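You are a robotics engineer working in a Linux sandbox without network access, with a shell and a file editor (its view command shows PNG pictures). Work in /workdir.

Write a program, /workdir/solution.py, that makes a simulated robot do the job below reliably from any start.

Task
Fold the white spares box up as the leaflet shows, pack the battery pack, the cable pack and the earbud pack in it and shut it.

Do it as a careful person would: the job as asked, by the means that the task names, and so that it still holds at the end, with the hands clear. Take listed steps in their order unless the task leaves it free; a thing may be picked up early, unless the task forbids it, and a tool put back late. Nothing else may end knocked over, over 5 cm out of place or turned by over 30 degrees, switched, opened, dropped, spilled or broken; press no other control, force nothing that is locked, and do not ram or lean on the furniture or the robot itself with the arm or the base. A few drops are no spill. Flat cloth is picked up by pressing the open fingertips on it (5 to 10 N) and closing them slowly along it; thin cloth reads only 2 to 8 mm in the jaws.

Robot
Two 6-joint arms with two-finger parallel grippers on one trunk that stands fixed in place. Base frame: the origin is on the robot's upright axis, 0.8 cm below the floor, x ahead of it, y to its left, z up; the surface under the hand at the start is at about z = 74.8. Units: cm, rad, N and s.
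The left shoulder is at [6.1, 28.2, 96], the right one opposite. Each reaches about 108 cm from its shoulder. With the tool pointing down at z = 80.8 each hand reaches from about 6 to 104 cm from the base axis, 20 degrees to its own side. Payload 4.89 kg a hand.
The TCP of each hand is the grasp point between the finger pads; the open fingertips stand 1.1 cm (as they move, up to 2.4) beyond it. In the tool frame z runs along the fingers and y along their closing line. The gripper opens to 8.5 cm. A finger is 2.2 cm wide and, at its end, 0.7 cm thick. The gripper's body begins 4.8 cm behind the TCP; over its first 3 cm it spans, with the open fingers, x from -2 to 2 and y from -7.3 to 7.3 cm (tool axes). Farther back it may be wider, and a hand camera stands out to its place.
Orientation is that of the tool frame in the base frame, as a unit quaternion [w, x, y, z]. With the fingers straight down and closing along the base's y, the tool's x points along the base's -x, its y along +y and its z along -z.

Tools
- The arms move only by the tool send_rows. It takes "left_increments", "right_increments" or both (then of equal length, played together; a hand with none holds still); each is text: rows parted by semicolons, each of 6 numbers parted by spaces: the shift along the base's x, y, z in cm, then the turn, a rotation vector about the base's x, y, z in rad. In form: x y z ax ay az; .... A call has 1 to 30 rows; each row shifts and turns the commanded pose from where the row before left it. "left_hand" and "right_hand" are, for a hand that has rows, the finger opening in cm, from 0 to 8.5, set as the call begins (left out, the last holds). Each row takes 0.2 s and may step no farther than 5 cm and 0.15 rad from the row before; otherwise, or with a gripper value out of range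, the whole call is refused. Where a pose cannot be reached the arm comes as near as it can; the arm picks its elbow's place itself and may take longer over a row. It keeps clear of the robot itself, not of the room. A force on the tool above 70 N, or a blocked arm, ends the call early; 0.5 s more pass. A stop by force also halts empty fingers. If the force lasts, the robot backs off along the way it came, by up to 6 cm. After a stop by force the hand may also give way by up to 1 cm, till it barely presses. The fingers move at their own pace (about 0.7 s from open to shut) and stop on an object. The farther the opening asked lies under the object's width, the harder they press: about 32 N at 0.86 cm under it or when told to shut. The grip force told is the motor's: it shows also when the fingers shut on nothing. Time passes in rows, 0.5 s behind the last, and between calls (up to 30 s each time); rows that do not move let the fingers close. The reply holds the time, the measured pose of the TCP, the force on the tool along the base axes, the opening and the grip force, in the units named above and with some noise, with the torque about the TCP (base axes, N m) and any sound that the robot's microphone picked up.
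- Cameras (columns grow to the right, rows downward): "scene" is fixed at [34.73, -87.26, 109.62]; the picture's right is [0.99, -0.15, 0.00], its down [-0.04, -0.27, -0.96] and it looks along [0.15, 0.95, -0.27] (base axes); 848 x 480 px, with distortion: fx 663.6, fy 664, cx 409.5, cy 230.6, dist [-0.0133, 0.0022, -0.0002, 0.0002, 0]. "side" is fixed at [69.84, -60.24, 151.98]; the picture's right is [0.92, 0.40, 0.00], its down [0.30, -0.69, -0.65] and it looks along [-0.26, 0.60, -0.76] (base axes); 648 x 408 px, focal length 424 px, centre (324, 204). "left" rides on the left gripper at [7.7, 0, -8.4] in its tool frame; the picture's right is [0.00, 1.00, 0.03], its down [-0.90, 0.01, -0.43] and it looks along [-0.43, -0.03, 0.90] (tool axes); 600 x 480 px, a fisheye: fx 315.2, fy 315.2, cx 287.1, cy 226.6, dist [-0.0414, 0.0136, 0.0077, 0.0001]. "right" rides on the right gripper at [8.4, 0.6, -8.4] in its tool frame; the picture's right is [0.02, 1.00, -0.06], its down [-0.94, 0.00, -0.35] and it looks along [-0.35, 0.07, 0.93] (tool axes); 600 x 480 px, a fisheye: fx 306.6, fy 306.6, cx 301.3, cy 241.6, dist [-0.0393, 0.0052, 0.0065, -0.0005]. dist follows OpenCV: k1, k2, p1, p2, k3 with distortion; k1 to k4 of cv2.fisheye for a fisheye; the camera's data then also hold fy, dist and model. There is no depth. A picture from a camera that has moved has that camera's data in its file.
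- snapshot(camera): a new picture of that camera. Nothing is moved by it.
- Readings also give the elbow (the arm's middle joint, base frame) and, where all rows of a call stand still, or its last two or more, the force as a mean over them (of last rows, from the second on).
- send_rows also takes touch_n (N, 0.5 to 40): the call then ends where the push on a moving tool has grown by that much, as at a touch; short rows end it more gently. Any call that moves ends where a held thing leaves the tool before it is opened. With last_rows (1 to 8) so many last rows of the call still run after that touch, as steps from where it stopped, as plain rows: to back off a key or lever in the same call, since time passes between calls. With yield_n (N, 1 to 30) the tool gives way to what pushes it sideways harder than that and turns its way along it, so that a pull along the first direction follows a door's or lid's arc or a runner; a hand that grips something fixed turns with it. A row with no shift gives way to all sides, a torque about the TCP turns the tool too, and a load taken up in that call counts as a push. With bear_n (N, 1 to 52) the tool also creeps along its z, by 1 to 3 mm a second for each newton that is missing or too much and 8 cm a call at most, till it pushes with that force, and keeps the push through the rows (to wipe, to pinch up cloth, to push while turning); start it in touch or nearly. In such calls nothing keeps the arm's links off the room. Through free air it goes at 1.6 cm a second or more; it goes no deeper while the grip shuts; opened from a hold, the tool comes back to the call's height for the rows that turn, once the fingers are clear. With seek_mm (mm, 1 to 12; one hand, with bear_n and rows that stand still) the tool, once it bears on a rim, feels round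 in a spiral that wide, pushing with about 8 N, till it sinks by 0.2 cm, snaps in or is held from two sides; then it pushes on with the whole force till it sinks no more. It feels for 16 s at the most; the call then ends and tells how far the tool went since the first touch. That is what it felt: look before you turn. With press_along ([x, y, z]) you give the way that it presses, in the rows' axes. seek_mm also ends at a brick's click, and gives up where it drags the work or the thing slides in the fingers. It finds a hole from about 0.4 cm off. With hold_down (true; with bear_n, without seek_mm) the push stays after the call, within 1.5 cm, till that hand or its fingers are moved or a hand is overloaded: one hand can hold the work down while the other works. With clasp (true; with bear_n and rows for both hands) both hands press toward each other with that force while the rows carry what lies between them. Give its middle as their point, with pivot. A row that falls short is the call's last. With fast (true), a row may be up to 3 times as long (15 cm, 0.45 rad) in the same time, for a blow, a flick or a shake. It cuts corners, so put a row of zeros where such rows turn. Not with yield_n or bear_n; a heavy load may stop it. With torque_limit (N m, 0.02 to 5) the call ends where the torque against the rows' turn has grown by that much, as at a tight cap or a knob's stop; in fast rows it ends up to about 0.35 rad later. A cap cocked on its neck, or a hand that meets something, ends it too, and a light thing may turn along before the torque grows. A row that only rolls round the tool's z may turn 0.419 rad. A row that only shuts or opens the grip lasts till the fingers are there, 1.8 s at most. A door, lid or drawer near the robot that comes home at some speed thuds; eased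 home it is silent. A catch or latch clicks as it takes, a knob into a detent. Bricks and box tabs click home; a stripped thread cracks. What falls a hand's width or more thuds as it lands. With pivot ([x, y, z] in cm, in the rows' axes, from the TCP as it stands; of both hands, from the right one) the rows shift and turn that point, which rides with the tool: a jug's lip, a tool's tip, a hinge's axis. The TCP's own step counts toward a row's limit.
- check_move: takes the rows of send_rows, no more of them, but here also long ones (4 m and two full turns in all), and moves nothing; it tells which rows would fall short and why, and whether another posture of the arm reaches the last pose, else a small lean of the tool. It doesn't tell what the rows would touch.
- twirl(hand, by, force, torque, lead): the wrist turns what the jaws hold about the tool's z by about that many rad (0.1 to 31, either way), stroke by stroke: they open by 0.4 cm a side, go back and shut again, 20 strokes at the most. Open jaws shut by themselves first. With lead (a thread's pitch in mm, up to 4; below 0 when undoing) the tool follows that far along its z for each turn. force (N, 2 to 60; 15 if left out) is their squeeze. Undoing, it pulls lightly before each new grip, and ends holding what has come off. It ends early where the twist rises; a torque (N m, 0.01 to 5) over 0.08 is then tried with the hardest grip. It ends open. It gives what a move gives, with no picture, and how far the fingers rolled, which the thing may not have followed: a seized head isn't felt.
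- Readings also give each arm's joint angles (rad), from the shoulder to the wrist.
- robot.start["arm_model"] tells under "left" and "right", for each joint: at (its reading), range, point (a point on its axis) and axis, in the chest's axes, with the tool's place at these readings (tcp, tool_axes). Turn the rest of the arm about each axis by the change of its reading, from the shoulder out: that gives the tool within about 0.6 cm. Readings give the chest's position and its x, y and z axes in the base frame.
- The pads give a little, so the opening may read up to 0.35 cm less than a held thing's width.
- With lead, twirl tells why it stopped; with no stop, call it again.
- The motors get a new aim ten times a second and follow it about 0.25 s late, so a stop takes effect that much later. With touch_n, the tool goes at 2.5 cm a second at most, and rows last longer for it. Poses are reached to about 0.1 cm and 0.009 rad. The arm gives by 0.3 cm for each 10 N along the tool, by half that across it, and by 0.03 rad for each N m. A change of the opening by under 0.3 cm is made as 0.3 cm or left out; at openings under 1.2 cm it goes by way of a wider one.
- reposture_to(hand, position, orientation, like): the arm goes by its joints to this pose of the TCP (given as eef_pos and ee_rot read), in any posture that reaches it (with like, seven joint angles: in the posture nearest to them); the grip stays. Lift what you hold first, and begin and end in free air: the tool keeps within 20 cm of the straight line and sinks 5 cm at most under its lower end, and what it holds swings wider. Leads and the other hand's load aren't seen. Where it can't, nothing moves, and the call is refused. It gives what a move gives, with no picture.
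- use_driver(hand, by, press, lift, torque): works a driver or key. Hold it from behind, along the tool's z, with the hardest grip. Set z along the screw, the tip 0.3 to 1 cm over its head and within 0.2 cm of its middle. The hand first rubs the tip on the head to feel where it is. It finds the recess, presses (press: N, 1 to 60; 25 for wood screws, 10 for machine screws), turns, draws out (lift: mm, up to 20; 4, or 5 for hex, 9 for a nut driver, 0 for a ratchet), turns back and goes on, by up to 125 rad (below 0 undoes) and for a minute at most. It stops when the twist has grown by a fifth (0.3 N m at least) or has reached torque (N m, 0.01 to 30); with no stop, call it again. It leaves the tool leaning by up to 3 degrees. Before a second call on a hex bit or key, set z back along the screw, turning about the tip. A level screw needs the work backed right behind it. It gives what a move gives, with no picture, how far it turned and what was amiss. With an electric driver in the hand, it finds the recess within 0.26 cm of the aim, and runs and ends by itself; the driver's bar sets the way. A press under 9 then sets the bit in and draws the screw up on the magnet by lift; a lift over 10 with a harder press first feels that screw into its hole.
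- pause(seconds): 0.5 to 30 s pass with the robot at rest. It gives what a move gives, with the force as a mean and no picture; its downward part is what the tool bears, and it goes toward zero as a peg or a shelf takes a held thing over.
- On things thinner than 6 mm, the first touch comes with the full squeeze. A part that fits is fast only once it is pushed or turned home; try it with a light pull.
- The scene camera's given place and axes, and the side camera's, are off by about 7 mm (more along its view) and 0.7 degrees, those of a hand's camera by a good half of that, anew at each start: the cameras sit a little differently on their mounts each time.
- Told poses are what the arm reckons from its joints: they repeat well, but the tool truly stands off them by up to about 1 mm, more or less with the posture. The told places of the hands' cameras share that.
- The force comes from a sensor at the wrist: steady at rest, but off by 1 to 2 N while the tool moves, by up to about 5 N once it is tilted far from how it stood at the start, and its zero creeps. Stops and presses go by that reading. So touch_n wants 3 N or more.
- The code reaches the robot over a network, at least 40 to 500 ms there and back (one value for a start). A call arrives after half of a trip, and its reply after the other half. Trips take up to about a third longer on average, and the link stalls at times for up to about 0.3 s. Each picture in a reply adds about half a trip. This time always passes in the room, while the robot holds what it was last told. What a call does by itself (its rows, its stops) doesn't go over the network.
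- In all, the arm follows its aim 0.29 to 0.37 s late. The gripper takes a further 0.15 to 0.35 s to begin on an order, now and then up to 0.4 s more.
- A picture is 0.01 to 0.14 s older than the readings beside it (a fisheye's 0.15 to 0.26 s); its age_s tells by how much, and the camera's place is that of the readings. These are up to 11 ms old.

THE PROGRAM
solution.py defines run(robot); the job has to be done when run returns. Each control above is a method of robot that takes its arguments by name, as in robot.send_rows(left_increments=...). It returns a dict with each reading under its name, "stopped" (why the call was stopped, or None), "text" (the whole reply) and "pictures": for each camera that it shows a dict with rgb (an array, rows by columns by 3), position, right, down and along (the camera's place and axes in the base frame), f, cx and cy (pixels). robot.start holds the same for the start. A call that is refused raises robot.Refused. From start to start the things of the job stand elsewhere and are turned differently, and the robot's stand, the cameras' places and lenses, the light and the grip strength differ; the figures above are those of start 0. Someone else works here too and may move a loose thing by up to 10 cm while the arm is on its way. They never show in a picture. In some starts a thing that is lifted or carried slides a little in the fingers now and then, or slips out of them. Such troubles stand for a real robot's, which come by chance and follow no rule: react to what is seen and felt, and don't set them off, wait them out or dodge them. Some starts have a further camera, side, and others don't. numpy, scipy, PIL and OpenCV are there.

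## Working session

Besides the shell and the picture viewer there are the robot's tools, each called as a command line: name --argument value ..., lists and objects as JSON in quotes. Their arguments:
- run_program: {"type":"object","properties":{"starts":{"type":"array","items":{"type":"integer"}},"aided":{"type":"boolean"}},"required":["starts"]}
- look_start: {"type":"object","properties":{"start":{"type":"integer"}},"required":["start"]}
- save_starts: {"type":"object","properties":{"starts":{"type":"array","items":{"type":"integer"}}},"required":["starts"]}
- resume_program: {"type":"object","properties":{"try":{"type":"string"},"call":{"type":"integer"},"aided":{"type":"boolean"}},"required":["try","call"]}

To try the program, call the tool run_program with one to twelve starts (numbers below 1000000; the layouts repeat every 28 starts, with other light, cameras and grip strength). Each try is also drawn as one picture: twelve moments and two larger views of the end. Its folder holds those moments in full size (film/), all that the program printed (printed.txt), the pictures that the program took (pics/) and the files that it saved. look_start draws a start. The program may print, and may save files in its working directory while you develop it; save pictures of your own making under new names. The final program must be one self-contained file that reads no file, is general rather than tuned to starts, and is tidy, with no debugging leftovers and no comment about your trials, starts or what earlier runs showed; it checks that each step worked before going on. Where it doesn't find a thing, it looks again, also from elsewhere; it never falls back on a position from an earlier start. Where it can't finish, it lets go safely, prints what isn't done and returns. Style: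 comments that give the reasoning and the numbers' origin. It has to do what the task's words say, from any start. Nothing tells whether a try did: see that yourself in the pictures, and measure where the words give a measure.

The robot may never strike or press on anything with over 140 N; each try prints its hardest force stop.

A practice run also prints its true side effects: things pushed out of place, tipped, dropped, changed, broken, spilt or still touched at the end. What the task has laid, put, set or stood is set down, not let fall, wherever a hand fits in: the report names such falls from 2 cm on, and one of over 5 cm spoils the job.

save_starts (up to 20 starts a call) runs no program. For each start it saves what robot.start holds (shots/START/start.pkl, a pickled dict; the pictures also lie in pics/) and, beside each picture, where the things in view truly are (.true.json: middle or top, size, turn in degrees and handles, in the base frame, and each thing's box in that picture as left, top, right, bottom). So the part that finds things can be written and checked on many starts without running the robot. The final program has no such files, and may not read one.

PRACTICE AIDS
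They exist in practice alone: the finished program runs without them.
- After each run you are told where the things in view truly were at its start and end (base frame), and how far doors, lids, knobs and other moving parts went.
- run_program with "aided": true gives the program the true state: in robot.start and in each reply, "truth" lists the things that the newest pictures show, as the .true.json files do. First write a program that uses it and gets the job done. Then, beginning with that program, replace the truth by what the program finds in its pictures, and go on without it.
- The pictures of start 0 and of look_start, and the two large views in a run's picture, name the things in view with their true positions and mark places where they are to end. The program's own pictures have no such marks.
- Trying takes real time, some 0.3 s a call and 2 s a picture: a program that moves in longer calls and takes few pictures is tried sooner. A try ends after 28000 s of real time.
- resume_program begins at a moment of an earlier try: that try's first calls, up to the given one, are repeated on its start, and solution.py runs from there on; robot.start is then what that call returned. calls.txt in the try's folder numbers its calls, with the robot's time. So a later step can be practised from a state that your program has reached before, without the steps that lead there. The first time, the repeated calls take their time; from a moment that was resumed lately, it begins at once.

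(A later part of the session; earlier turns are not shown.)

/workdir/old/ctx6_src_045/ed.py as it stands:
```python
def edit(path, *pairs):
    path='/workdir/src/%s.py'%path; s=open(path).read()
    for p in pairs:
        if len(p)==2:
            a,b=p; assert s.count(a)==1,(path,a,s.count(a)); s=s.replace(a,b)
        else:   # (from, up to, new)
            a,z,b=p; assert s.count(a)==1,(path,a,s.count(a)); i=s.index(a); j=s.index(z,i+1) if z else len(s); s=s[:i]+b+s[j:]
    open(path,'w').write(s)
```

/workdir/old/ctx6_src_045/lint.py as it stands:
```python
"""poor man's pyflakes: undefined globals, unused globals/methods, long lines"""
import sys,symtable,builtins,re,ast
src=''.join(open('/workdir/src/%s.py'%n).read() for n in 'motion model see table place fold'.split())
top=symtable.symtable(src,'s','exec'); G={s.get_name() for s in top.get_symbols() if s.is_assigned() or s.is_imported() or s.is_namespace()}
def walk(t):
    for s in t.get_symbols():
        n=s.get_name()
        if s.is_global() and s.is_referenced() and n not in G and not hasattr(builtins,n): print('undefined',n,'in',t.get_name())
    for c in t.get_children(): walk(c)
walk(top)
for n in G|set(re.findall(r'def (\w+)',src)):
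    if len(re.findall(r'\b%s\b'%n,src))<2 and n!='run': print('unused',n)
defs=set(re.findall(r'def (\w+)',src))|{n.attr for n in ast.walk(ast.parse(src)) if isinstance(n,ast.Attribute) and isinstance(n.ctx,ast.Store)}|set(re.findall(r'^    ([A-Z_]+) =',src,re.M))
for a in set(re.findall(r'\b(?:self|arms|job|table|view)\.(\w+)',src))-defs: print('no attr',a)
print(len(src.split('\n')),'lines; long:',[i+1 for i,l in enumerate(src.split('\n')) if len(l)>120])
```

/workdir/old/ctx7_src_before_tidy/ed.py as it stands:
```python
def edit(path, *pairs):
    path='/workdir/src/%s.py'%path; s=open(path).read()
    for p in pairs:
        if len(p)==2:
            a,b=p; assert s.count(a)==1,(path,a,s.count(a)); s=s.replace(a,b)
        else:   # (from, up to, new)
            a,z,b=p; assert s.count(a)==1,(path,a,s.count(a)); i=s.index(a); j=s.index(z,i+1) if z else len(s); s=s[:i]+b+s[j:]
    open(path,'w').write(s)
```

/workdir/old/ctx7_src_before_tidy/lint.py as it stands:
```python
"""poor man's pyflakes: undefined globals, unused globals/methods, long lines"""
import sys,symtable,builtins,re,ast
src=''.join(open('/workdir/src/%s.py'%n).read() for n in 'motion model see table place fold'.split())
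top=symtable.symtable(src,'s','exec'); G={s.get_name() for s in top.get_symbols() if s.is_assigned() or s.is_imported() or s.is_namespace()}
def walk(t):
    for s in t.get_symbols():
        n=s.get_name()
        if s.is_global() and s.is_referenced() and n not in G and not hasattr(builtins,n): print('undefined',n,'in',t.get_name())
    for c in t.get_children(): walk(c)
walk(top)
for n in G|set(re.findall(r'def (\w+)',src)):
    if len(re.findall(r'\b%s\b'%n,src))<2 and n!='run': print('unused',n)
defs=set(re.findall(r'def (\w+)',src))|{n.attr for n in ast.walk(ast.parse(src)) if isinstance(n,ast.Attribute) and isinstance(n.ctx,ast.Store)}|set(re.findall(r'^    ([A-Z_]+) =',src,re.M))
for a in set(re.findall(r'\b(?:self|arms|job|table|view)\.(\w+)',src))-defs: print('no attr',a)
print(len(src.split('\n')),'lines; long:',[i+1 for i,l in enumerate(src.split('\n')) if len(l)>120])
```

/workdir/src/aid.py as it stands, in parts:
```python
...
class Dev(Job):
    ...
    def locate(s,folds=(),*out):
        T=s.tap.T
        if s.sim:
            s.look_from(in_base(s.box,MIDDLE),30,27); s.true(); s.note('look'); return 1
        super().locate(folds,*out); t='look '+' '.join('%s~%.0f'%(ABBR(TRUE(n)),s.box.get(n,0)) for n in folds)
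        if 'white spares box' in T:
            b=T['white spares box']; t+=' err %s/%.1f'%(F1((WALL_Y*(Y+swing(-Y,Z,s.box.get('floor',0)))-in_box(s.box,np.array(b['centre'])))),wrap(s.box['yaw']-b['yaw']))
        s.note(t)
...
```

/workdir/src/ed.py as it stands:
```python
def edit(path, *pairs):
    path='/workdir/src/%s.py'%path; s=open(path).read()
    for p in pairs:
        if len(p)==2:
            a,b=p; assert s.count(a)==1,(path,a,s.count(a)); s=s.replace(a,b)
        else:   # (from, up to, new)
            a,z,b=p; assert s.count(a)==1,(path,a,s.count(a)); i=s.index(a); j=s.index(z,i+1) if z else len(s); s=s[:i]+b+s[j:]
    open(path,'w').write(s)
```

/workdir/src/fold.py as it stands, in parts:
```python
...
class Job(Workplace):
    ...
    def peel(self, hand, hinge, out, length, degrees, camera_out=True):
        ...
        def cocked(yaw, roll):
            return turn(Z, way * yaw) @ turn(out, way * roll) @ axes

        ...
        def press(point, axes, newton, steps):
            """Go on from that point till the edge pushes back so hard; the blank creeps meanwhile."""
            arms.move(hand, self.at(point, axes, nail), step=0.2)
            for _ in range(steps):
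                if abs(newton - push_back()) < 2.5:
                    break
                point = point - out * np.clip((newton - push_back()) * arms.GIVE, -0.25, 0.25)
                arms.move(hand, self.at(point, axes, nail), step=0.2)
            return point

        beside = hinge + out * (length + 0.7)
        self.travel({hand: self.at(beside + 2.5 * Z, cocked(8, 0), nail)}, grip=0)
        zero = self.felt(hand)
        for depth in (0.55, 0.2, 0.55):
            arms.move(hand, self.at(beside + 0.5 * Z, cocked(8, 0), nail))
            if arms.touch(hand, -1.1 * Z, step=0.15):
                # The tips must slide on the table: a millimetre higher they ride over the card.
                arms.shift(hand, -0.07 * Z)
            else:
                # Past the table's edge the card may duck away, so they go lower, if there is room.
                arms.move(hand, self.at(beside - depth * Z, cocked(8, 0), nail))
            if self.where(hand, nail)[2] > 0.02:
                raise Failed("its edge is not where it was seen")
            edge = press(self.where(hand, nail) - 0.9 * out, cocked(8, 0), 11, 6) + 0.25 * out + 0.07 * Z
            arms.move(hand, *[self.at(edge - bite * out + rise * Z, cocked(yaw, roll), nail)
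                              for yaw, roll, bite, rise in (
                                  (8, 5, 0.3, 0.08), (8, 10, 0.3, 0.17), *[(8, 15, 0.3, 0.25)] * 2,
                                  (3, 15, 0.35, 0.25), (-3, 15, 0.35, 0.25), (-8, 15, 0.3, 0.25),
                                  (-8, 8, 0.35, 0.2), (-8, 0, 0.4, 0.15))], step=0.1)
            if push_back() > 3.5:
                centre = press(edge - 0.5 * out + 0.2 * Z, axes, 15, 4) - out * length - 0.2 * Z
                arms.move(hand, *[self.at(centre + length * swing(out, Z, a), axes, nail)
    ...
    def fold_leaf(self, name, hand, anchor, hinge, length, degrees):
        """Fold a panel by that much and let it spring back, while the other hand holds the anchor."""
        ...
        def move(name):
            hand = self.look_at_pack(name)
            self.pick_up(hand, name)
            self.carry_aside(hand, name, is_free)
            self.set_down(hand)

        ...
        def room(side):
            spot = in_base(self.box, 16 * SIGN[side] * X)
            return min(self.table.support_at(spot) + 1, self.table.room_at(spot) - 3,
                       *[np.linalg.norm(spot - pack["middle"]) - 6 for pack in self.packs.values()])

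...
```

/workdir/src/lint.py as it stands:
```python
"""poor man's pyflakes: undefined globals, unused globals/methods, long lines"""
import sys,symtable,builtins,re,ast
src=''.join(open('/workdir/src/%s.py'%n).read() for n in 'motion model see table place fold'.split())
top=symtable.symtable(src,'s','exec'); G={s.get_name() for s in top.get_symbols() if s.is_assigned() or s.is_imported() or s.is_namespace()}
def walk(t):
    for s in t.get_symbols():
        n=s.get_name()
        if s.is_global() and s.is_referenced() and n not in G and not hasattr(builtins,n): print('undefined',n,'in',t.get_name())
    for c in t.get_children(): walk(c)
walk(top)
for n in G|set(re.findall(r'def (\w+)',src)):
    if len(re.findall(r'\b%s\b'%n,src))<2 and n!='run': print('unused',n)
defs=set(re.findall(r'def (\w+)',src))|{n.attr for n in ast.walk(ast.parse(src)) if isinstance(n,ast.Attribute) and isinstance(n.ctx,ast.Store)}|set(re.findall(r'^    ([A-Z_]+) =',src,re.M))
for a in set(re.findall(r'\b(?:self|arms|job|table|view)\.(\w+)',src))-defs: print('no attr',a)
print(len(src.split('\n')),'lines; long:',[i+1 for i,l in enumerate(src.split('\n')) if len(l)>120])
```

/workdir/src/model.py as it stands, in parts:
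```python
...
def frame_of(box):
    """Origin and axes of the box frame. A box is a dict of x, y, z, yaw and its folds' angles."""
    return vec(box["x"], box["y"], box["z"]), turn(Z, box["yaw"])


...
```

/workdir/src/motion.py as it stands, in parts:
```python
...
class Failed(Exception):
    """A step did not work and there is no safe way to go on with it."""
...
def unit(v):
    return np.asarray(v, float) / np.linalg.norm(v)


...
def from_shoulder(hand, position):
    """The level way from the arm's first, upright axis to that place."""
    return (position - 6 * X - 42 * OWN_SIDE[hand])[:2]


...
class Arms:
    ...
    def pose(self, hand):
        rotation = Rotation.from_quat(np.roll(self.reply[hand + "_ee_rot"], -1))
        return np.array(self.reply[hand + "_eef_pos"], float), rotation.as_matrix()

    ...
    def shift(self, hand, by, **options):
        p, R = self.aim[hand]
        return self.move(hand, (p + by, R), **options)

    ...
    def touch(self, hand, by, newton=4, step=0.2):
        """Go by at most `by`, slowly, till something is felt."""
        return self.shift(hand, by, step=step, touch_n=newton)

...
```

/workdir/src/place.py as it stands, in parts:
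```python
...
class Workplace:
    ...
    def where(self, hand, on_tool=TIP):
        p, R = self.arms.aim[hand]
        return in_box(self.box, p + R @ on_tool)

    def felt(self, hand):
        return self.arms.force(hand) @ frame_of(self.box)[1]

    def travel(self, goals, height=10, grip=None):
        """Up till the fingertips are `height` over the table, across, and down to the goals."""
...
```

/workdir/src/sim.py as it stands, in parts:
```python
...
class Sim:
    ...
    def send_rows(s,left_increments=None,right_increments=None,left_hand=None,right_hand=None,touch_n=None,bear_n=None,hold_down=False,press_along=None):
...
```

resume_program --try "048_start502" --call 97 --aided true

```text
start 502: the program ran to its end; ended at 145 s after 0 calls; force stops 0; side effects: order box is still touched; picture: runs/050_start502/film.png
truly, at the start (base frame, cm): white spares box middle [43.9, -13.3, 73.8], turned 27.0 degrees; battery pack middle [24.9, -27.4, 74.5], turned 94.0 degrees; white spares box inside top [43.9, -13.1, 73.9], turned 27.0 degrees; cable pack middle [38.7, 16.4, 74.5], turned 64.0 degrees; earbud pack middle [29.9, 12.1, 74.5], turned 69.0 degrees; white spares box right lid wing middle [47.1, 5.1, 73.8], turned to 0.0 degrees (shut 90.0, open 0.0); leaflet middle [72.3, -0.5, 86.9], turned -88.0 degrees; white spares box right back ear middle [51.3, -1.1, 73.8], turned to 0.0 degrees (shut 90.0, open 0.0); white spares box inner wall middle [49.4, -24.1, 73.8], turned to 0.0 degrees (shut 90.0, open 0.0); white spares box lid flap middle [34.3, 5.8, 73.8], turned to 0.0 degrees (shut 90.0, open 0.0); white spares box wall top middle [48.4, -22.1, 73.8], turned to -0.0 degrees (shut 90.0, open 0.0); white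 spares box lid middle [37.3, -0.2, 73.8], turned to -0.0 degrees (shut 90.0, open 0.0); white spares box right side middle [54.8, -7.8, 73.8], turned to 0.0 degrees (shut 90.0, open 0.0); white spares box front wall middle [47.4, -20.1, 73.8], turned to -0.0 degrees (shut 90.0, open 0.0); white spares box right front ear middle [58.2, -14.8, 73.8], turned to 0.0 degrees (shut 90.0, open 0.0); white spares box back wall middle [40.5, -6.5, 73.8], turned to -0.0 degrees (shut 90.0, open 0.0)
truly, at the end (base frame, cm): white spares box middle [44.0, -13.3, 73.8], turned 27.0 degrees; battery pack middle [24.9, -27.4, 74.5], turned 94.0 degrees; white spares box inside top [43.9, -13.2, 73.9], turned 27.0 degrees; cable pack middle [38.0, 24.9, 74.5], turned 64.0 degrees; earbud pack middle [50.0, 24.8, 74.5], turned 68.0 degrees; white spares box left side middle [33.1, -18.8, 73.8], turned to 0.0 degrees (shut 90.0, open 0.0); white spares box back wall middle [40.5, -6.5, 73.8], turned to 0.0 degrees (shut 90.0, open 0.0); white spares box left front ear middle [36.7, -25.7, 73.8], turned to 0.0 degrees (shut 90.0, open 0.0); white spares box left back ear middle [29.8, -12.1, 73.8], turned to 0.0 degrees (shut 90.0, open 0.0); white spares box right side middle [54.8, -7.9, 73.8], turned to 0.0 degrees (shut 90.0, open 0.0); white spares box right back ear middle [51.3, -1.1, 73.8], turned to 0.0 degrees (shut 90.0, open 0.0); white spares box lid middle [37.3, -0.2, 73.8], turned to -0.0 degrees (shut 90.0, open 0.0); white spares box front wall middle [47.4, -20.1, 73.8], turned to 0.0 degrees (shut 90.0, open 0.0); white spares box wall top middle [48.4, -22.2, 73.8], turned to -0.0 degrees (shut 90.0, open 0.0); white spares box right lid wing middle [47.1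, 5.0, 73.8], turned to 0.0 degrees (shut 90.0, open 0.0); white spares box right front ear middle [58.2, -14.8, 73.8], turned to 0.0 degrees (shut 90.0, open 0.0)
truly, parts that move: white spares box right lid wing turns from 90 (shut) to 0 (open) degrees: 0 at the start, 0 to 0 on the way, 0 at the end; white spares box right back ear turns from 90 (shut) to 0 (open) degrees: 0 at the start, 0 to 0 on the way, 0 at the end; white spares box inner wall turns from 90 (shut) to 0 (open) degrees: 0 at the start, 0 to 0 on the way, -0 at the end; white spares box lid flap turns from 90 (shut) to 0 (open) degrees: 0 at the start, 0 to 0 on the way, -0 at the end; white spares box wall top turns from 90 (shut) to 0 (open) degrees: -0 at the start, -0 to -0 on the way, -0 at the end; white spares box lid turns from 90 (shut) to 0 (open) degrees: -0 at the start, -0 to -0 on the way, -0 at the end; white spares box right side turns from 90 (shut) to 0 (open) degrees: 0 at the start, 0 to 0 on the way, 0 at the end; white spares box front wall turns from 90 (shut) to 0 (open) degrees: -0 at the start, -0 to -0 on the way, 0 at the end
time_s: 144.8
left_eef_pos: [44.31, -9.17, 76.44]
left_ee_rot: [0.209, 0.678, 0.676, -0.201]
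left_ft_force: [-2.6, 5.1, 43.0]
left_still pressing with: 42
left_wrist_torque: [0.09, -0.23, 0.09]
left_opening: 0.0
left_grip_force: 13.9
left_joint angles: [0.529, 0.677, 0.0, 2.047, 3.056, 1.077, -0.962]
left_elbow: [28.59, 27.99, 129.1]
right_eef_pos: [30.77, -22.22, 76.04]
right_ee_rot: [-0.002, -0.166, 0.986, 0.0]
right_ft_force: [0.6, -1.1, 1.7]
right_wrist_torque: [0.08, -0.08, 0.01]
right_opening: 0.0
right_grip_force: 20.1
right_joint angles: [0.234, 0.18, 0.0, 2.672, 2.847, 1.569, -0.099]
right_elbow: [13.2, -39.6, 137.81]
right joints allow a turn about the tool's z of: [3.142, -2.967]
chest position: [-0.07, 0.04, 96.01]
chest axes: [[1.0, 0.0, 0.0006], [0.0, 1.0, -0.0002], [-0.0006, 0.0002, 1.0]]
[('white spares box', [44.0, -13.3, 73.8]), ('white spares box left side', [33.1, -18.8, 73.8])]
```

```bash
cd /workdir && cat > solution.py <<'EOF'
import numpy as np
np.set_printoptions(precision=2,suppress=True)
def run(robot):
    d=np.array([.891,.454,0]); Z=np.array([0,0,1.]); p0=np.array(robot.start['right_eef_pos'])
    def go(tag,*rows,**k):
        r=robot.send_rows(right_increments=';'.join('%.4f %.4f %.4f 0 0 0'%tuple(v) for v in rows),**k)
        p=np.array(r['right_eef_pos'])-p0; F=np.array(r['right_ft_force'])
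        print(tag,'in %.2f z %.2f  Fin %.1f Fz %.1f'%(p@d,p[2],F@d,F[2]),'T',r['right_wrist_torque'],'L',r['left_ft_force'],(r['stopped'] or '')[:60]); return r
    for i in range(5): 
        r=go(i,d*.18)
        if r['stopped'] or np.linalg.norm(r['right_ft_force'])>35: break
    go('up',Z*.07); go('up',Z*.07)
EOF
```

```text
(no output)
```

resume_program --try "048_start502" --call 97 --aided true

```text
start 502: the program ran to its end; ended at 151 s after 7 calls; force stops 0; side effects: order box is still touched; order box left side is still touched; picture: runs/051_start502/film.png
truly, at the start (base frame, cm): white spares box middle [43.9, -13.3, 73.8], turned 27.0 degrees; battery pack middle [24.9, -27.4, 74.5], turned 94.0 degrees; white spares box inside top [43.9, -13.1, 73.9], turned 27.0 degrees; cable pack middle [38.7, 16.4, 74.5], turned 64.0 degrees; earbud pack middle [29.9, 12.1, 74.5], turned 69.0 degrees; white spares box right lid wing middle [47.1, 5.1, 73.8], turned to 0.0 degrees (shut 90.0, open 0.0); leaflet middle [72.3, -0.5, 86.9], turned -88.0 degrees; white spares box right back ear middle [51.3, -1.1, 73.8], turned to 0.0 degrees (shut 90.0, open 0.0); white spares box inner wall middle [49.4, -24.1, 73.8], turned to 0.0 degrees (shut 90.0, open 0.0); white spares box lid flap middle [34.3, 5.8, 73.8], turned to 0.0 degrees (shut 90.0, open 0.0); white spares box wall top middle [48.4, -22.1, 73.8], turned to -0.0 degrees (shut 90.0, open 0.0); white spares box lid middle [37.3, -0.2, 73.8], turned to -0.0 degrees (shut 90.0, open 0.0); white spares box right side middle [54.8, -7.8, 73.8], turned to 0.0 degrees (shut 90.0, open 0.0); white spares box front wall middle [47.4, -20.1, 73.8], turned to -0.0 degrees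 (shut 90.0, open 0.0); white spares box right front ear middle [58.2, -14.8, 73.8], turned to 0.0 degrees (shut 90.0, open 0.0); white spares box back wall middle [40.5, -6.5, 73.8], turned to -0.0 degrees (shut 90.0, open 0.0)
truly, at the end (base frame, cm): white spares box middle [44.0, -13.3, 73.8], turned 27.0 degrees; battery pack middle [24.9, -27.4, 74.5], turned 94.0 degrees; white spares box inside top [43.9, -13.2, 73.9], turned 27.0 degrees; cable pack middle [38.0, 24.9, 74.5], turned 64.0 degrees; earbud pack middle [50.0, 24.8, 74.5], turned 68.0 degrees; white spares box left side middle [33.2, -18.8, 73.8], turned to 0.0 degrees (shut 90.0, open 0.0); white spares box back wall middle [40.5, -6.5, 73.8], turned to 0.0 degrees (shut 90.0, open 0.0); white spares box left front ear middle [36.7, -25.7, 73.8], turned to -0.0 degrees (shut 90.0, open 0.0); white spares box left back ear middle [29.8, -12.1, 73.8], turned to 0.0 degrees (shut 90.0, open 0.0); white spares box right side middle [54.8, -7.9, 73.8], turned to 0.0 degrees (shut 90.0, open 0.0); white spares box right back ear middle [51.3, -1.2, 73.8], turned to 0.0 degrees (shut 90.0, open 0.0); white spares box lid middle [37.3, -0.2, 73.8], turned to -0.0 degrees (shut 90.0, open 0.0); white spares box front wall middle [47.4, -20.2, 73.8], turned to -0.0 degrees (shut 90.0, open 0.0); white spares box wall top middle [48.4, -22.2, 73.8], turned to -0.0 degrees (shut 90.0, open 0.0); white spares box right lid wing middle [47.1, 5.0, 73.8], turned to 0.0 degrees (shut 90.0, open 0.0); white spares box right front ear middle [58.3, -14.8, 73.8], turned to 0.0 degrees (shut 90.0, open 0.0)
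truly, parts that move: white spares box right lid wing turns from 90 (shut) to 0 (open) degrees: 0 at the start, 0 to 0 on the way, 0 at the end; white spares box right back ear turns from 90 (shut) to 0 (open) degrees: 0 at the start, 0 to 0 on the way, 0 at the end; white spares box inner wall turns from 90 (shut) to 0 (open) degrees: 0 at the start, 0 to 0 on the way, 0 at the end; white spares box lid flap turns from 90 (shut) to 0 (open) degrees: 0 at the start, 0 to 0 on the way, 0 at the end; white spares box wall top turns from 90 (shut) to 0 (open) degrees: -0 at the start, -0 to -0 on the way, -0 at the end; white spares box lid turns from 90 (shut) to 0 (open) degrees: -0 at the start, -0 to -0 on the way, -0 at the end; white spares box right side turns from 90 (shut) to 0 (open) degrees: 0 at the start, 0 to 0 on the way, 0 at the end; white spares box front wall turns from 90 (shut) to 0 (open) degrees: -0 at the start, -0 to -0 on the way, -0 at the end
0 in 0.13 z 0.00  Fin -11.4 Fz 31.1 T [0.1, -0.12, -0.01] L [-2.4, 5.3, 42.5] 
1 in 0.30 z 0.01  Fin -1.0 Fz 5.0 T [0.08, -0.1, 0.0] L [-3.0, 5.8, 43.6] 
2 in 0.49 z 0.03  Fin -0.0 Fz 0.6 T [0.08, 0.04, 0.0] L [-1.8, 5.1, 42.1] 
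3 in 0.61 z 0.01  Fin -4.7 Fz 7.0 T [0.07, -0.03, -0.01] L [-1.4, 3.4, 41.3] 
4 in 0.65 z 0.02  Fin -7.5 Fz 4.8 T [-0.01, 0.08, 0.0] L [-2.2, 4.8, 42.5] 
up in 0.66 z 0.02  Fin -5.5 Fz 1.1 T [0.05, 0.03, -0.01] L [-2.3, 4.8, 42.6] 
up in 0.66 z 0.02  Fin -5.3 Fz 0.9 T [0.07, 0.07, -0.01] L [-2.2, 5.0, 42.5]
```

```bash
cd /workdir && python3 - <<'EOF'
import glob,re
n=0
for f in sorted(glob.glob('runs/0[34]*/log.txt')):
    for l in open(f):
        m=re.match(r'\d+ (press|peel) .\((.*?)\) F\((.*?)\)',l)
        if m:
            n+=1; F=[int(a) for a in m[3].split(',')]
            if F[2]>9 and float(m[2].split(',')[2])<.3: print(f[5:-8],l.strip()[:70])
print(n)
EOF
cat > solution.py <<'EOF'
import numpy as np
def run(robot):
    d=np.array([.891,.454,0]); Z=np.array([0,0,1.]); p0=np.array(robot.start['right_eef_pos'])
    def go(*rows,**k):
        r=robot.send_rows(right_increments=';'.join('%.4f %.4f %.4f 0 0 0'%tuple(v) for v in rows),**k)
        p=np.array(r['right_eef_pos'])-p0; F=np.array(r['right_ft_force'])
        return p,'[%.2f %.2f F%.0f,%.0f%s]'%(p@d,p[2],F@d,F[2],' T' if r['stopped'] and 'asked' in r['stopped'] else ' STOP' if r['stopped'] else '')
    for h in (-.07,-.03,0,.03,.05):
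        out=[]
        for i in range(4):
            p,_=go(Z*.5,Z*0); go(Z*.5-p-d*.5); p,t=go(*[-Z*.1375]*8,touch_n=4); go(Z*h)
            out.append(t+go(*[d*.18]*5,touch_n=5)[1])
        print(h,*out)
    go(Z*3)
EOF
```

```text
038_start16 316 press r(0.2,-13.4,0.2) F(3,-14,10) O(-1,1,42) fw=34
1494
```

resume_program --try "048_start502" --call 97

```text
start 502: the program ran to its end; ended at 267 s after 101 calls; force stops 0; side effects: order box is still touched; picture: runs/052_start502/film.png
truly, at the start (base frame, cm): white spares box middle [43.9, -13.3, 73.8], turned 27.0 degrees; battery pack middle [24.9, -27.4, 74.5], turned 94.0 degrees; white spares box inside top [43.9, -13.1, 73.9], turned 27.0 degrees; cable pack middle [38.7, 16.4, 74.5], turned 64.0 degrees; earbud pack middle [29.9, 12.1, 74.5], turned 69.0 degrees; white spares box right lid wing middle [47.1, 5.1, 73.8], turned to 0.0 degrees (shut 90.0, open 0.0); leaflet middle [72.3, -0.5, 86.9], turned -88.0 degrees; white spares box right back ear middle [51.3, -1.1, 73.8], turned to 0.0 degrees (shut 90.0, open 0.0); white spares box inner wall middle [49.4, -24.1, 73.8], turned to 0.0 degrees (shut 90.0, open 0.0); white spares box lid flap middle [34.3, 5.8, 73.8], turned to 0.0 degrees (shut 90.0, open 0.0); white spares box wall top middle [48.4, -22.1, 73.8], turned to -0.0 degrees (shut 90.0, open 0.0); white spares box lid middle [37.3, -0.2, 73.8], turned to -0.0 degrees (shut 90.0, open 0.0); white spares box right side middle [54.8, -7.8, 73.8], turned to 0.0 degrees (shut 90.0, open 0.0); white spares box front wall middle [47.4, -20.1, 73.8], turned to -0.0 degrees (shut 90.0, open 0.0); white spares box right front ear middle [58.2, -14.8, 73.8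], turned to 0.0 degrees (shut 90.0, open 0.0); white spares box back wall middle [40.5, -6.5, 73.8], turned to -0.0 degrees (shut 90.0, open 0.0)
truly, at the end (base frame, cm): white spares box middle [44.0, -13.4, 73.8], turned 27.0 degrees; battery pack middle [24.9, -27.4, 74.5], turned 94.0 degrees; white spares box inside top [43.9, -13.3, 73.9], turned 27.0 degrees; cable pack middle [38.0, 24.9, 74.5], turned 64.0 degrees; earbud pack middle [50.0, 24.8, 74.5], turned 68.0 degrees; white spares box back wall middle [40.5, -6.6, 73.8], turned to 0.0 degrees (shut 90.0, open 0.0); white spares box left side middle [33.2, -18.9, 73.8], turned to 0.0 degrees (shut 90.0, open 0.0); white spares box left front ear middle [36.7, -25.8, 73.8], turned to -0.0 degrees (shut 90.0, open 0.0); white spares box right side middle [54.8, -7.9, 73.8], turned to 0.0 degrees (shut 90.0, open 0.0); white spares box right back ear middle [51.3, -1.2, 73.8], turned to 0.0 degrees (shut 90.0, open 0.0); white spares box left back ear middle [29.8, -12.2, 73.8], turned to 0.0 degrees (shut 90.0, open 0.0); white spares box lid middle [37.3, -0.3, 73.8], turned to -0.0 degrees (shut 90.0, open 0.0); white spares box front wall middle [47.4, -20.2, 73.8], turned to -0.0 degrees (shut 90.0, open 0.0); white spares box wall top middle [48.5, -22.3, 73.8], turned to -0.0 degrees (shut 90.0, open 0.0); white spares box right lid wing middle [47.1, 4.9, 73.8], turned to 0.0 degrees (shut 90.0, open 0.0); white spares box right front ear middle [58.3, -14.9, 73.8], turned to -0.0 degrees (shut 90.0, open 0.0)
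truly, parts that move: white spares box right lid wing turns from 90 (shut) to 0 (open) degrees: 0 at the start, 0 to 0 on the way, 0 at the end; white spares box right back ear turns from 90 (shut) to 0 (open) degrees: 0 at the start, 0 to 0 on the way, 0 at the end; white spares box inner wall turns from 90 (shut) to 0 (open) degrees: 0 at the start, 0 to 0 on the way, 0 at the end; white spares box lid flap turns from 90 (shut) to 0 (open) degrees: 0 at the start, 0 to 0 on the way, 0 at the end; white spares box wall top turns from 90 (shut) to 0 (open) degrees: -0 at the start, -0 to -0 on the way, -0 at the end; white spares box lid turns from 90 (shut) to 0 (open) degrees: -0 at the start, -0 to -0 on the way, -0 at the end; white spares box right side turns from 90 (shut) to 0 (open) degrees: 0 at the start, 0 to 0 on the way, 0 at the end; white spares box front wall turns from 90 (shut) to 0 (open) degrees: -0 at the start, -0 to -0 on the way, -0 at the end
-0.07 [-0.53 0.03 F-0,0 T][-0.33 0.00 F1,3 T] [-0.49 0.03 F-0,1 T][-0.39 -0.02 F-1,2 T] [-0.56 0.04 F-0,-0 T][-0.35 -0.01 F1,2 T] [-0.59 0.02 F-0,0 T][-0.31 0.00 F1,3 T]
-0.03 [-0.44 0.01 F0,0 T][-0.34 -0.01 F1,2 T] [-0.49 0.02 F-0,0 T][-0.35 0.00 F1,2 T] [-0.53 -0.01 F-0,0 T][-0.46 0.01 F-0,2 T] [-0.50 0.02 F-0,0 T][-0.49 0.03 F-0,-0 T]
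0 [-0.47 0.01 F-0,0 T][-0.34 -0.02 F0,1 T] [-0.53 0.01 F-0,0 T][-0.50 0.02 F-0,0 T] [-0.50 0.01 F-0,0 T][-0.27 0.01 F-1,0 T] [-0.49 0.01 F-1,0 T][-0.47 0.02 F0,0 T]
0.03 [-0.48 0.01 F-0,0 T][-0.06 0.03 F-1,-0 T] [-0.60 0.03 F-0,-0 T][-0.09 0.04 F-1,0 T] [-0.47 0.01 F-1,0 T][-0.08 0.02 F-0,0 T] [-0.58 0.01 F-1,0 T][0.08 0.02 F-0,-0 T]
0.05 [-0.48 0.01 F-0,-0 T][0.34 0.04 F-0,0 T] [-0.50 0.02 F-0,-0 T][0.24 0.07 F-1,-0 T] [-0.55 0.01 F-1,0 T][0.42 0.06 F-1,-0] [-0.51 0.03 F-0,-0 T][-0.04 0.04 F-0,0 T]
```

```bash
cd /workdir/src && python3 - <<'EOF'
from ed import edit
edit('fold', ('''        beside = hinge + out * (length + 0.7)
''','''            edge = press(self.where''','''        def come_down(depth):
            """Set the tips down beside the edge. Returns where the edge should be met."""
            arms.move(hand, self.at(beside + 0.5 * Z, cocked(8, 0), nail))
            gap, push = 0.7, frame_of(self.box)[1] @ -out
            if not arms.touch(hand, -1.1 * Z, step=0.15):
                # Past the table's edge the card may duck away, so they go lower, if there is room.
                arms.move(hand, self.at(beside - depth * Z, cocked(8, 0), nail))
            elif push[:2] @ unit(from_shoulder(hand, arms.aim[hand][0])) < 0.75:
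                # They must bear on the table: a millimetre higher the full push rides over the card.
                arms.shift(hand, -0.07 * Z)
            else:
                # Pushed away from the shoulder they would dig in and chatter, so they hover up to the edge.
                arms.shift(hand, 0.1 * Z)
                arms.touch(hand, push, step=0.12)
                arms.shift(hand, -0.17 * Z)
                gap = 0
            if self.where(hand, nail)[2] > 0.02:
                raise Failed("its edge is not where it was seen")
            return self.where(hand, nail) - gap * out

        beside = hinge + out * (length + 0.7)
        self.travel({hand: self.at(beside + 2.5 * Z, cocked(8, 0), nail)}, grip=0)
        zero = self.felt(hand)
        for depth in (0.55, 0.2, 0.55):
'''),
('edge = press(self.where(hand, nail) - 0.9 * out, cocked', 'edge = press(come_down(depth) - 0.2 * out, cocked'))
EOF
python3 lint.py; cd ..
./mk runs/049_start502/state0.pkl 1; cat >> solution.py <<'EOF'
PRE="j.arms.aim={h:j.arms.pose(h) for h in HANDS}; j.locate(); j.fold_leaf('left side','right',0*X,-SIDE_X*X,WALL_H,176); j.locate()"
EOF
```

```text
1541 lines; long: []
```

resume_program --try "048_start502" --call 87 --aided true

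```text
start 502: the program ran to its end; ended at 179 s after 32 calls; force stops 0; side effects: none; picture: runs/053_start502/film.png
truly, at the start (base frame, cm): white spares box middle [43.9, -13.3, 73.8], turned 27.0 degrees; battery pack middle [24.9, -27.4, 74.5], turned 94.0 degrees; white spares box inside top [43.9, -13.1, 73.9], turned 27.0 degrees; cable pack middle [38.7, 16.4, 74.5], turned 64.0 degrees; earbud pack middle [29.9, 12.1, 74.5], turned 69.0 degrees; white spares box right lid wing middle [47.1, 5.1, 73.8], turned to 0.0 degrees (shut 90.0, open 0.0); leaflet middle [72.3, -0.5, 86.9], turned -88.0 degrees; white spares box right back ear middle [51.3, -1.1, 73.8], turned to 0.0 degrees (shut 90.0, open 0.0); white spares box inner wall middle [49.4, -24.1, 73.8], turned to 0.0 degrees (shut 90.0, open 0.0); white spares box lid flap middle [34.3, 5.8, 73.8], turned to 0.0 degrees (shut 90.0, open 0.0); white spares box wall top middle [48.4, -22.1, 73.8], turned to -0.0 degrees (shut 90.0, open 0.0); white spares box lid middle [37.3, -0.2, 73.8], turned to -0.0 degrees (shut 90.0, open 0.0); white spares box right side middle [54.8, -7.8, 73.8], turned to 0.0 degrees (shut 90.0, open 0.0); white spares box front wall middle [47.4, -20.1, 73.8], turned to -0.0 degrees (shut 90.0, open 0.0); white spares box right front ear middle [58.2, -14.8, 73.8], turned to 0.0 degrees (shut 90.0, open 0.0); white spares box back wall middle [40.5, -6.5, 73.8], turned to -0.0 degrees (shut 90.0, open 0.0)
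truly, at the end (base frame, cm): white spares box middle [43.9, -13.3, 73.8], turned 27.0 degrees; battery pack middle [24.9, -27.4, 74.5], turned 94.0 degrees; white spares box inside top [43.8, -13.1, 74.0], turned 27.0 degrees; cable pack middle [38.0, 24.9, 74.5], turned 64.0 degrees; earbud pack middle [50.0, 24.8, 74.5], turned 68.0 degrees; white spares box left front ear middle [36.7, -25.0, 75.7], turned to -40.1 degrees (shut 90.0, open 0.0); white spares box left side middle [34.8, -17.9, 75.8], turned to 88.3 degrees (shut 90.0, open 0.0); white spares box right lid wing middle [46.9, 5.1, 73.8], turned to 0.0 degrees (shut 90.0, open 0.0); white spares box wall top middle [48.4, -22.1, 73.8], turned to -0.0 degrees (shut 90.0, open 0.0); white spares box front wall middle [47.3, -20.1, 73.8], turned to 0.0 degrees (shut 90.0, open 0.0); white spares box inner wall middle [49.4, -24.1, 73.8], turned to -0.0 degrees (shut 90.0, open 0.0); white spares box lid middle [37.2, -0.2, 73.8], turned to -0.0 degrees (shut 90.0, open 0.0); white spares box lid flap middle [34.1, 5.8, 73.8], turned to -0.0 degrees (shut 90.0, open 0.0); white spares box right back ear middle [51.2, -1.0, 73.8], turned to 0.0 degrees (shut 90.0, open 0.0); white spares box back wall middle [40.4, -6.5, 73.8], turned to 0.0 degrees (shut 90.0, open 0.0); white spares box left back ear middle [30.3, -12.3, 75.7], turned to -40.1 degrees (shut 90.0, open 0.0)
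truly, parts that move: white spares box right lid wing turns from 90 (shut) to 0 (open) degrees: 0 at the start, 0 to 0 on the way, 0 at the end; white spares box right back ear turns from 90 (shut) to 0 (open) degrees: 0 at the start, 0 to 0 on the way, 0 at the end; white spares box inner wall turns from 90 (shut) to 0 (open) degrees: 0 at the start, 0 to 0 on the way, -0 at the end; white spares box lid flap turns from 90 (shut) to 0 (open) degrees: 0 at the start, 0 to 0 on the way, -0 at the end; white spares box wall top turns from 90 (shut) to 0 (open) degrees: -0 at the start, -0 to -0 on the way, -0 at the end; white spares box lid turns from 90 (shut) to 0 (open) degrees: -0 at the start, -0 to -0 on the way, -0 at the end; white spares box right side turns from 90 (shut) to 0 (open) degrees: 0 at the start, 0 to 0 on the way, 0 at the end; white spares box front wall turns from 90 (shut) to 0 (open) degrees: -0 at the start, -0 to -0 on the way, 0 at the end
```

```bash
cd /workdir && cut -c1-130 runs/053_start502/log.txt | head -30
```

```text
21 travel r(-6.8,-9.1,25.9) F(0,-1,0) w8.48 box=-0.1,0.0,0.0/27/0 bat=-23.4,-4.0,0.7/67/0 cab=11.9,36.8,0.7/37/0 ear=22.5,31.3,0.7
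24 look  err 0.1,0.0,0.0/-0.2  
27 press_on l(1.6,2.4,1.6) F(-1,1,1)  
28 press_on l(1.6,2.4,0.7) F(-1,1,2)   t
29 press_on l(1.6,2.4,0.7) F(1,7,43)  
32 come_down r(-15.9,-2.0,0.6) F(1,0,0) O(1,6,42)  
33 come_down r(-15.9,-2.0,-0.1) F(0,-1,0) O(1,6,42)   t
34 come_down r(-15.9,-2.0,-0.1) F(0,-1,0) O(1,6,42)  
35 come_down r(-15.3,-2.0,0.0) F(-1,0,0) O(1,5,43)   t
36 come_down r(-15.2,-2.1,-0.1) F(-4,-1,4) O(1,5,43)  
37 press r(-15.2,-2.1,-0.1) F(-6,0,4) O(1,5,42)  
38 press r(-15.2,-2.0,-0.1) F(-12,-2,6) O(1,5,42)  
39 peel r(-15.1,-2.4,-0.1) F(-11,-2,0) O(2,3,42) ls=3 
40 press r(-15.1,-2.2,-0.1) F(-11,-2,0) O(2,3,42)  
41 press r(-15.1,-2.2,-0.1) F(-14,-2,0) O(2,3,42)  
42 peel r(-14.5,-2.2,1.8) F(-14,-4,3) O(3,3,42) ls=32 
43 fold_leaf r(-8.4,-2.1,1.5) F(-16,-1,20) O(4,3,41) lfe=-48 ls=153 lbe=-48 
44 fold_leaf r(-8.2,-2.1,1.1) F(-13,0,18) O(4,3,41) lfe=-78 ls=161 lbe=-78 
45 fold_leaf r(-8.2,-2.1,1.1) F(-17,0,26) O(5,2,41)  
46 fold_leaf r(-12.8,-2.2,2.6) F(0,0,0) O(3,3,42) lfe=-40 ls=88 lbe=-40 
47 look_from l(1.3,2.6,1.0) F(-1,1,1)  
52 look  err 0.0,0.0,0.0/0.1  
```

```bash
cd /workdir && cat > src/lastlook.py <<'EOF'
import sys,glob,cv2,numpy as np
tiles=[]
for d in sys.argv[1:]:
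    L=sorted(glob.glob(d+'/pics/*_left.png'))
    for f in (L[-2],L[-1]):
        im=cv2.resize(cv2.imread(f)[60:420,120:480],(250,250),interpolation=cv2.INTER_AREA); cv2.putText(im,d.split('start')[-1]+' '+f.split('/')[-1][:3],(4,16),0,.55,(0,0,255),2); tiles.append(im)
while len(tiles)%6: tiles.append(tiles[0]*0)
cv2.imwrite('v/a.png',np.vstack([np.hstack(tiles[i:i+6]) for i in range(0,len(tiles),6)]))
EOF
python3 src/lastlook.py runs/048_start407 runs/048_start436 runs/048_start468; ls runs/048_start436/pics/*.png | wc -l;  ls runs/048_start436/pics/*.png | sed 's/.*\///; s/.png//' | tr '\n' ' '
```

```text
99
000_left 000_right 000_scene 000_side 004_left 005_right 009_left 010_right 014_left 015_right 032_left 033_right 067_left 068_right 082_left 083_right 116_left 117_right 145_left 146_right 174_left 175_right 204_left 205_right 225_left 226_right 269_left 270_right 278_right 293_left 294_right 307_left 308_right 327_left 328_right 353_left 354_right 384_left 385_right 409_left 410_right 421_left 422_right 435_left 436_right 444_left 463_left 464_right 468_left 474_right 479_left 480_right 487_left 492_left 507_left 508_right 515_right 530_left 531_right 535_left 542_right 547_left 548_right 553_right 561_right 565_left 566_right 569_left 570_right 579_right 584_right 600_left 601_right 607_left 612_right 617_left 618_right 623_left 628_left 629_right 632_left 633_right 638_right 645_right 662_left 663_right 669_left 685_left 686_right 690_left 695_right 698_left 699_right 705_left 712_left 729_left 730_right 762_left 763_right 
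```

View /workdir/v/a.png

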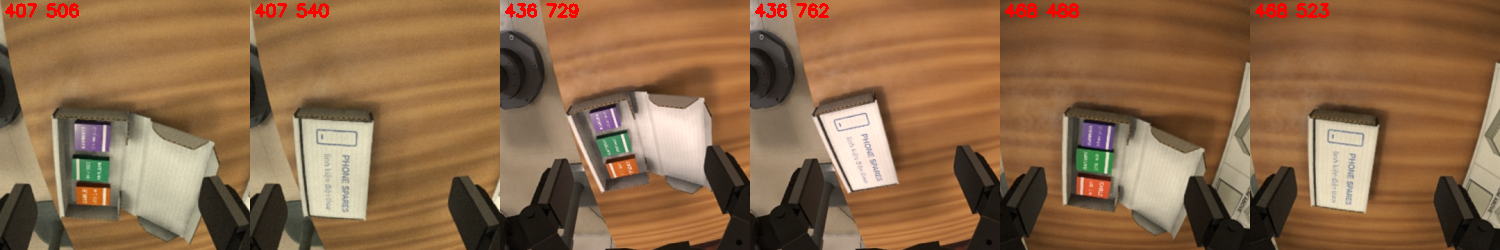

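```bash
cd /workdir && awk '$4=="snapshot"{n++} {if(n>=42 && n<=46) printf "%s:%s%s ", $1,$2,substr($4,1,2)}' runs/048_start436/calls.txt; echo; awk '$4=="snapshot"{n++} {if(n>=83 && n<=86) printf "%s:%s%s ", $1,$2,substr($4,1,2)}' runs/048_start436/calls.txt; echo; grep -h "slipped" runs/0[34]*/printed.txt | sort | uniq -c; grep -c "slipped" runs/0[34]*/printed.txt | grep -v ":0"; grep -h -o "HELD.=[^ ]*" runs/04[36]*/log.txt | sed 's/.*\///' | sort | uniq -c | tr '\n' ' '
```

```text
394:793.8sn 395:795.8se 396:798.9se 397:800.2se 398:801.8se 399:803.3se 400:806.2se 401:807.1se 402:810.2se 403:811.8se 404:813.3se 405:814.9se 406:816.4se 407:818.7se 408:819.6se 409:823.3se 410:824.3pa 411:825.2se 412:826.3pa 413:826.4sn 414:826.5sn 415:829.4se 416:831.3se 417:832.3pa 418:832.4sn 419:833.4se 420:836.9se 421:840.9se 422:841.9pa 423:842.0sn 424:846.1se 425:847.1pa 426:848.9se 427:850.0pa 
612:1153.8sn 613:1155.8se 614:1158.9se 615:1160.2se 616:1161.8se 617:1163.0se 618:1164.1se 619:1165.6se 620:1167.2se 621:1168.7se 622:1170.3se 623:1171.6se 624:1173.9se 625:1174.8se 626:1178.0se 627:1179.1pa 628:1179.1sn 629:1179.2sn 630:1181.9se 631:1183.8se 632:1184.9pa 633:1184.9sn 634:1185.9se 635:1189.4se 636:1192.5se 637:1193.6pa 
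      2 Trouble with the battery pack: it has slipped out
      2 Trouble with the cable pack: it has slipped out
      2 Trouble with the cable pack: it was not taken, or has slipped out
      1 Trouble with the earbud pack: it has slipped out
      1 Trouble with the earbud pack: it was not taken, or has slipped out
runs/037_start26/printed.txt:1
runs/039_start16/printed.txt:1
runs/039_start7/printed.txt:2
runs/046_start39/printed.txt:1
runs/048_start436/printed.txt:3
      2 g10       5 g11       2 g12       2 g13       4 g14       2 g15       4 g16       7 g17       3 g18       2 g19       3 g2       2 g20       1 g23       1 g24       6 g3       1 g4       1 g6       2 g7       1 g8 
```

```bash
cd /workdir && ./mkfinal && cp solution.py old/final_v2.py
```

```text
(no output)
```

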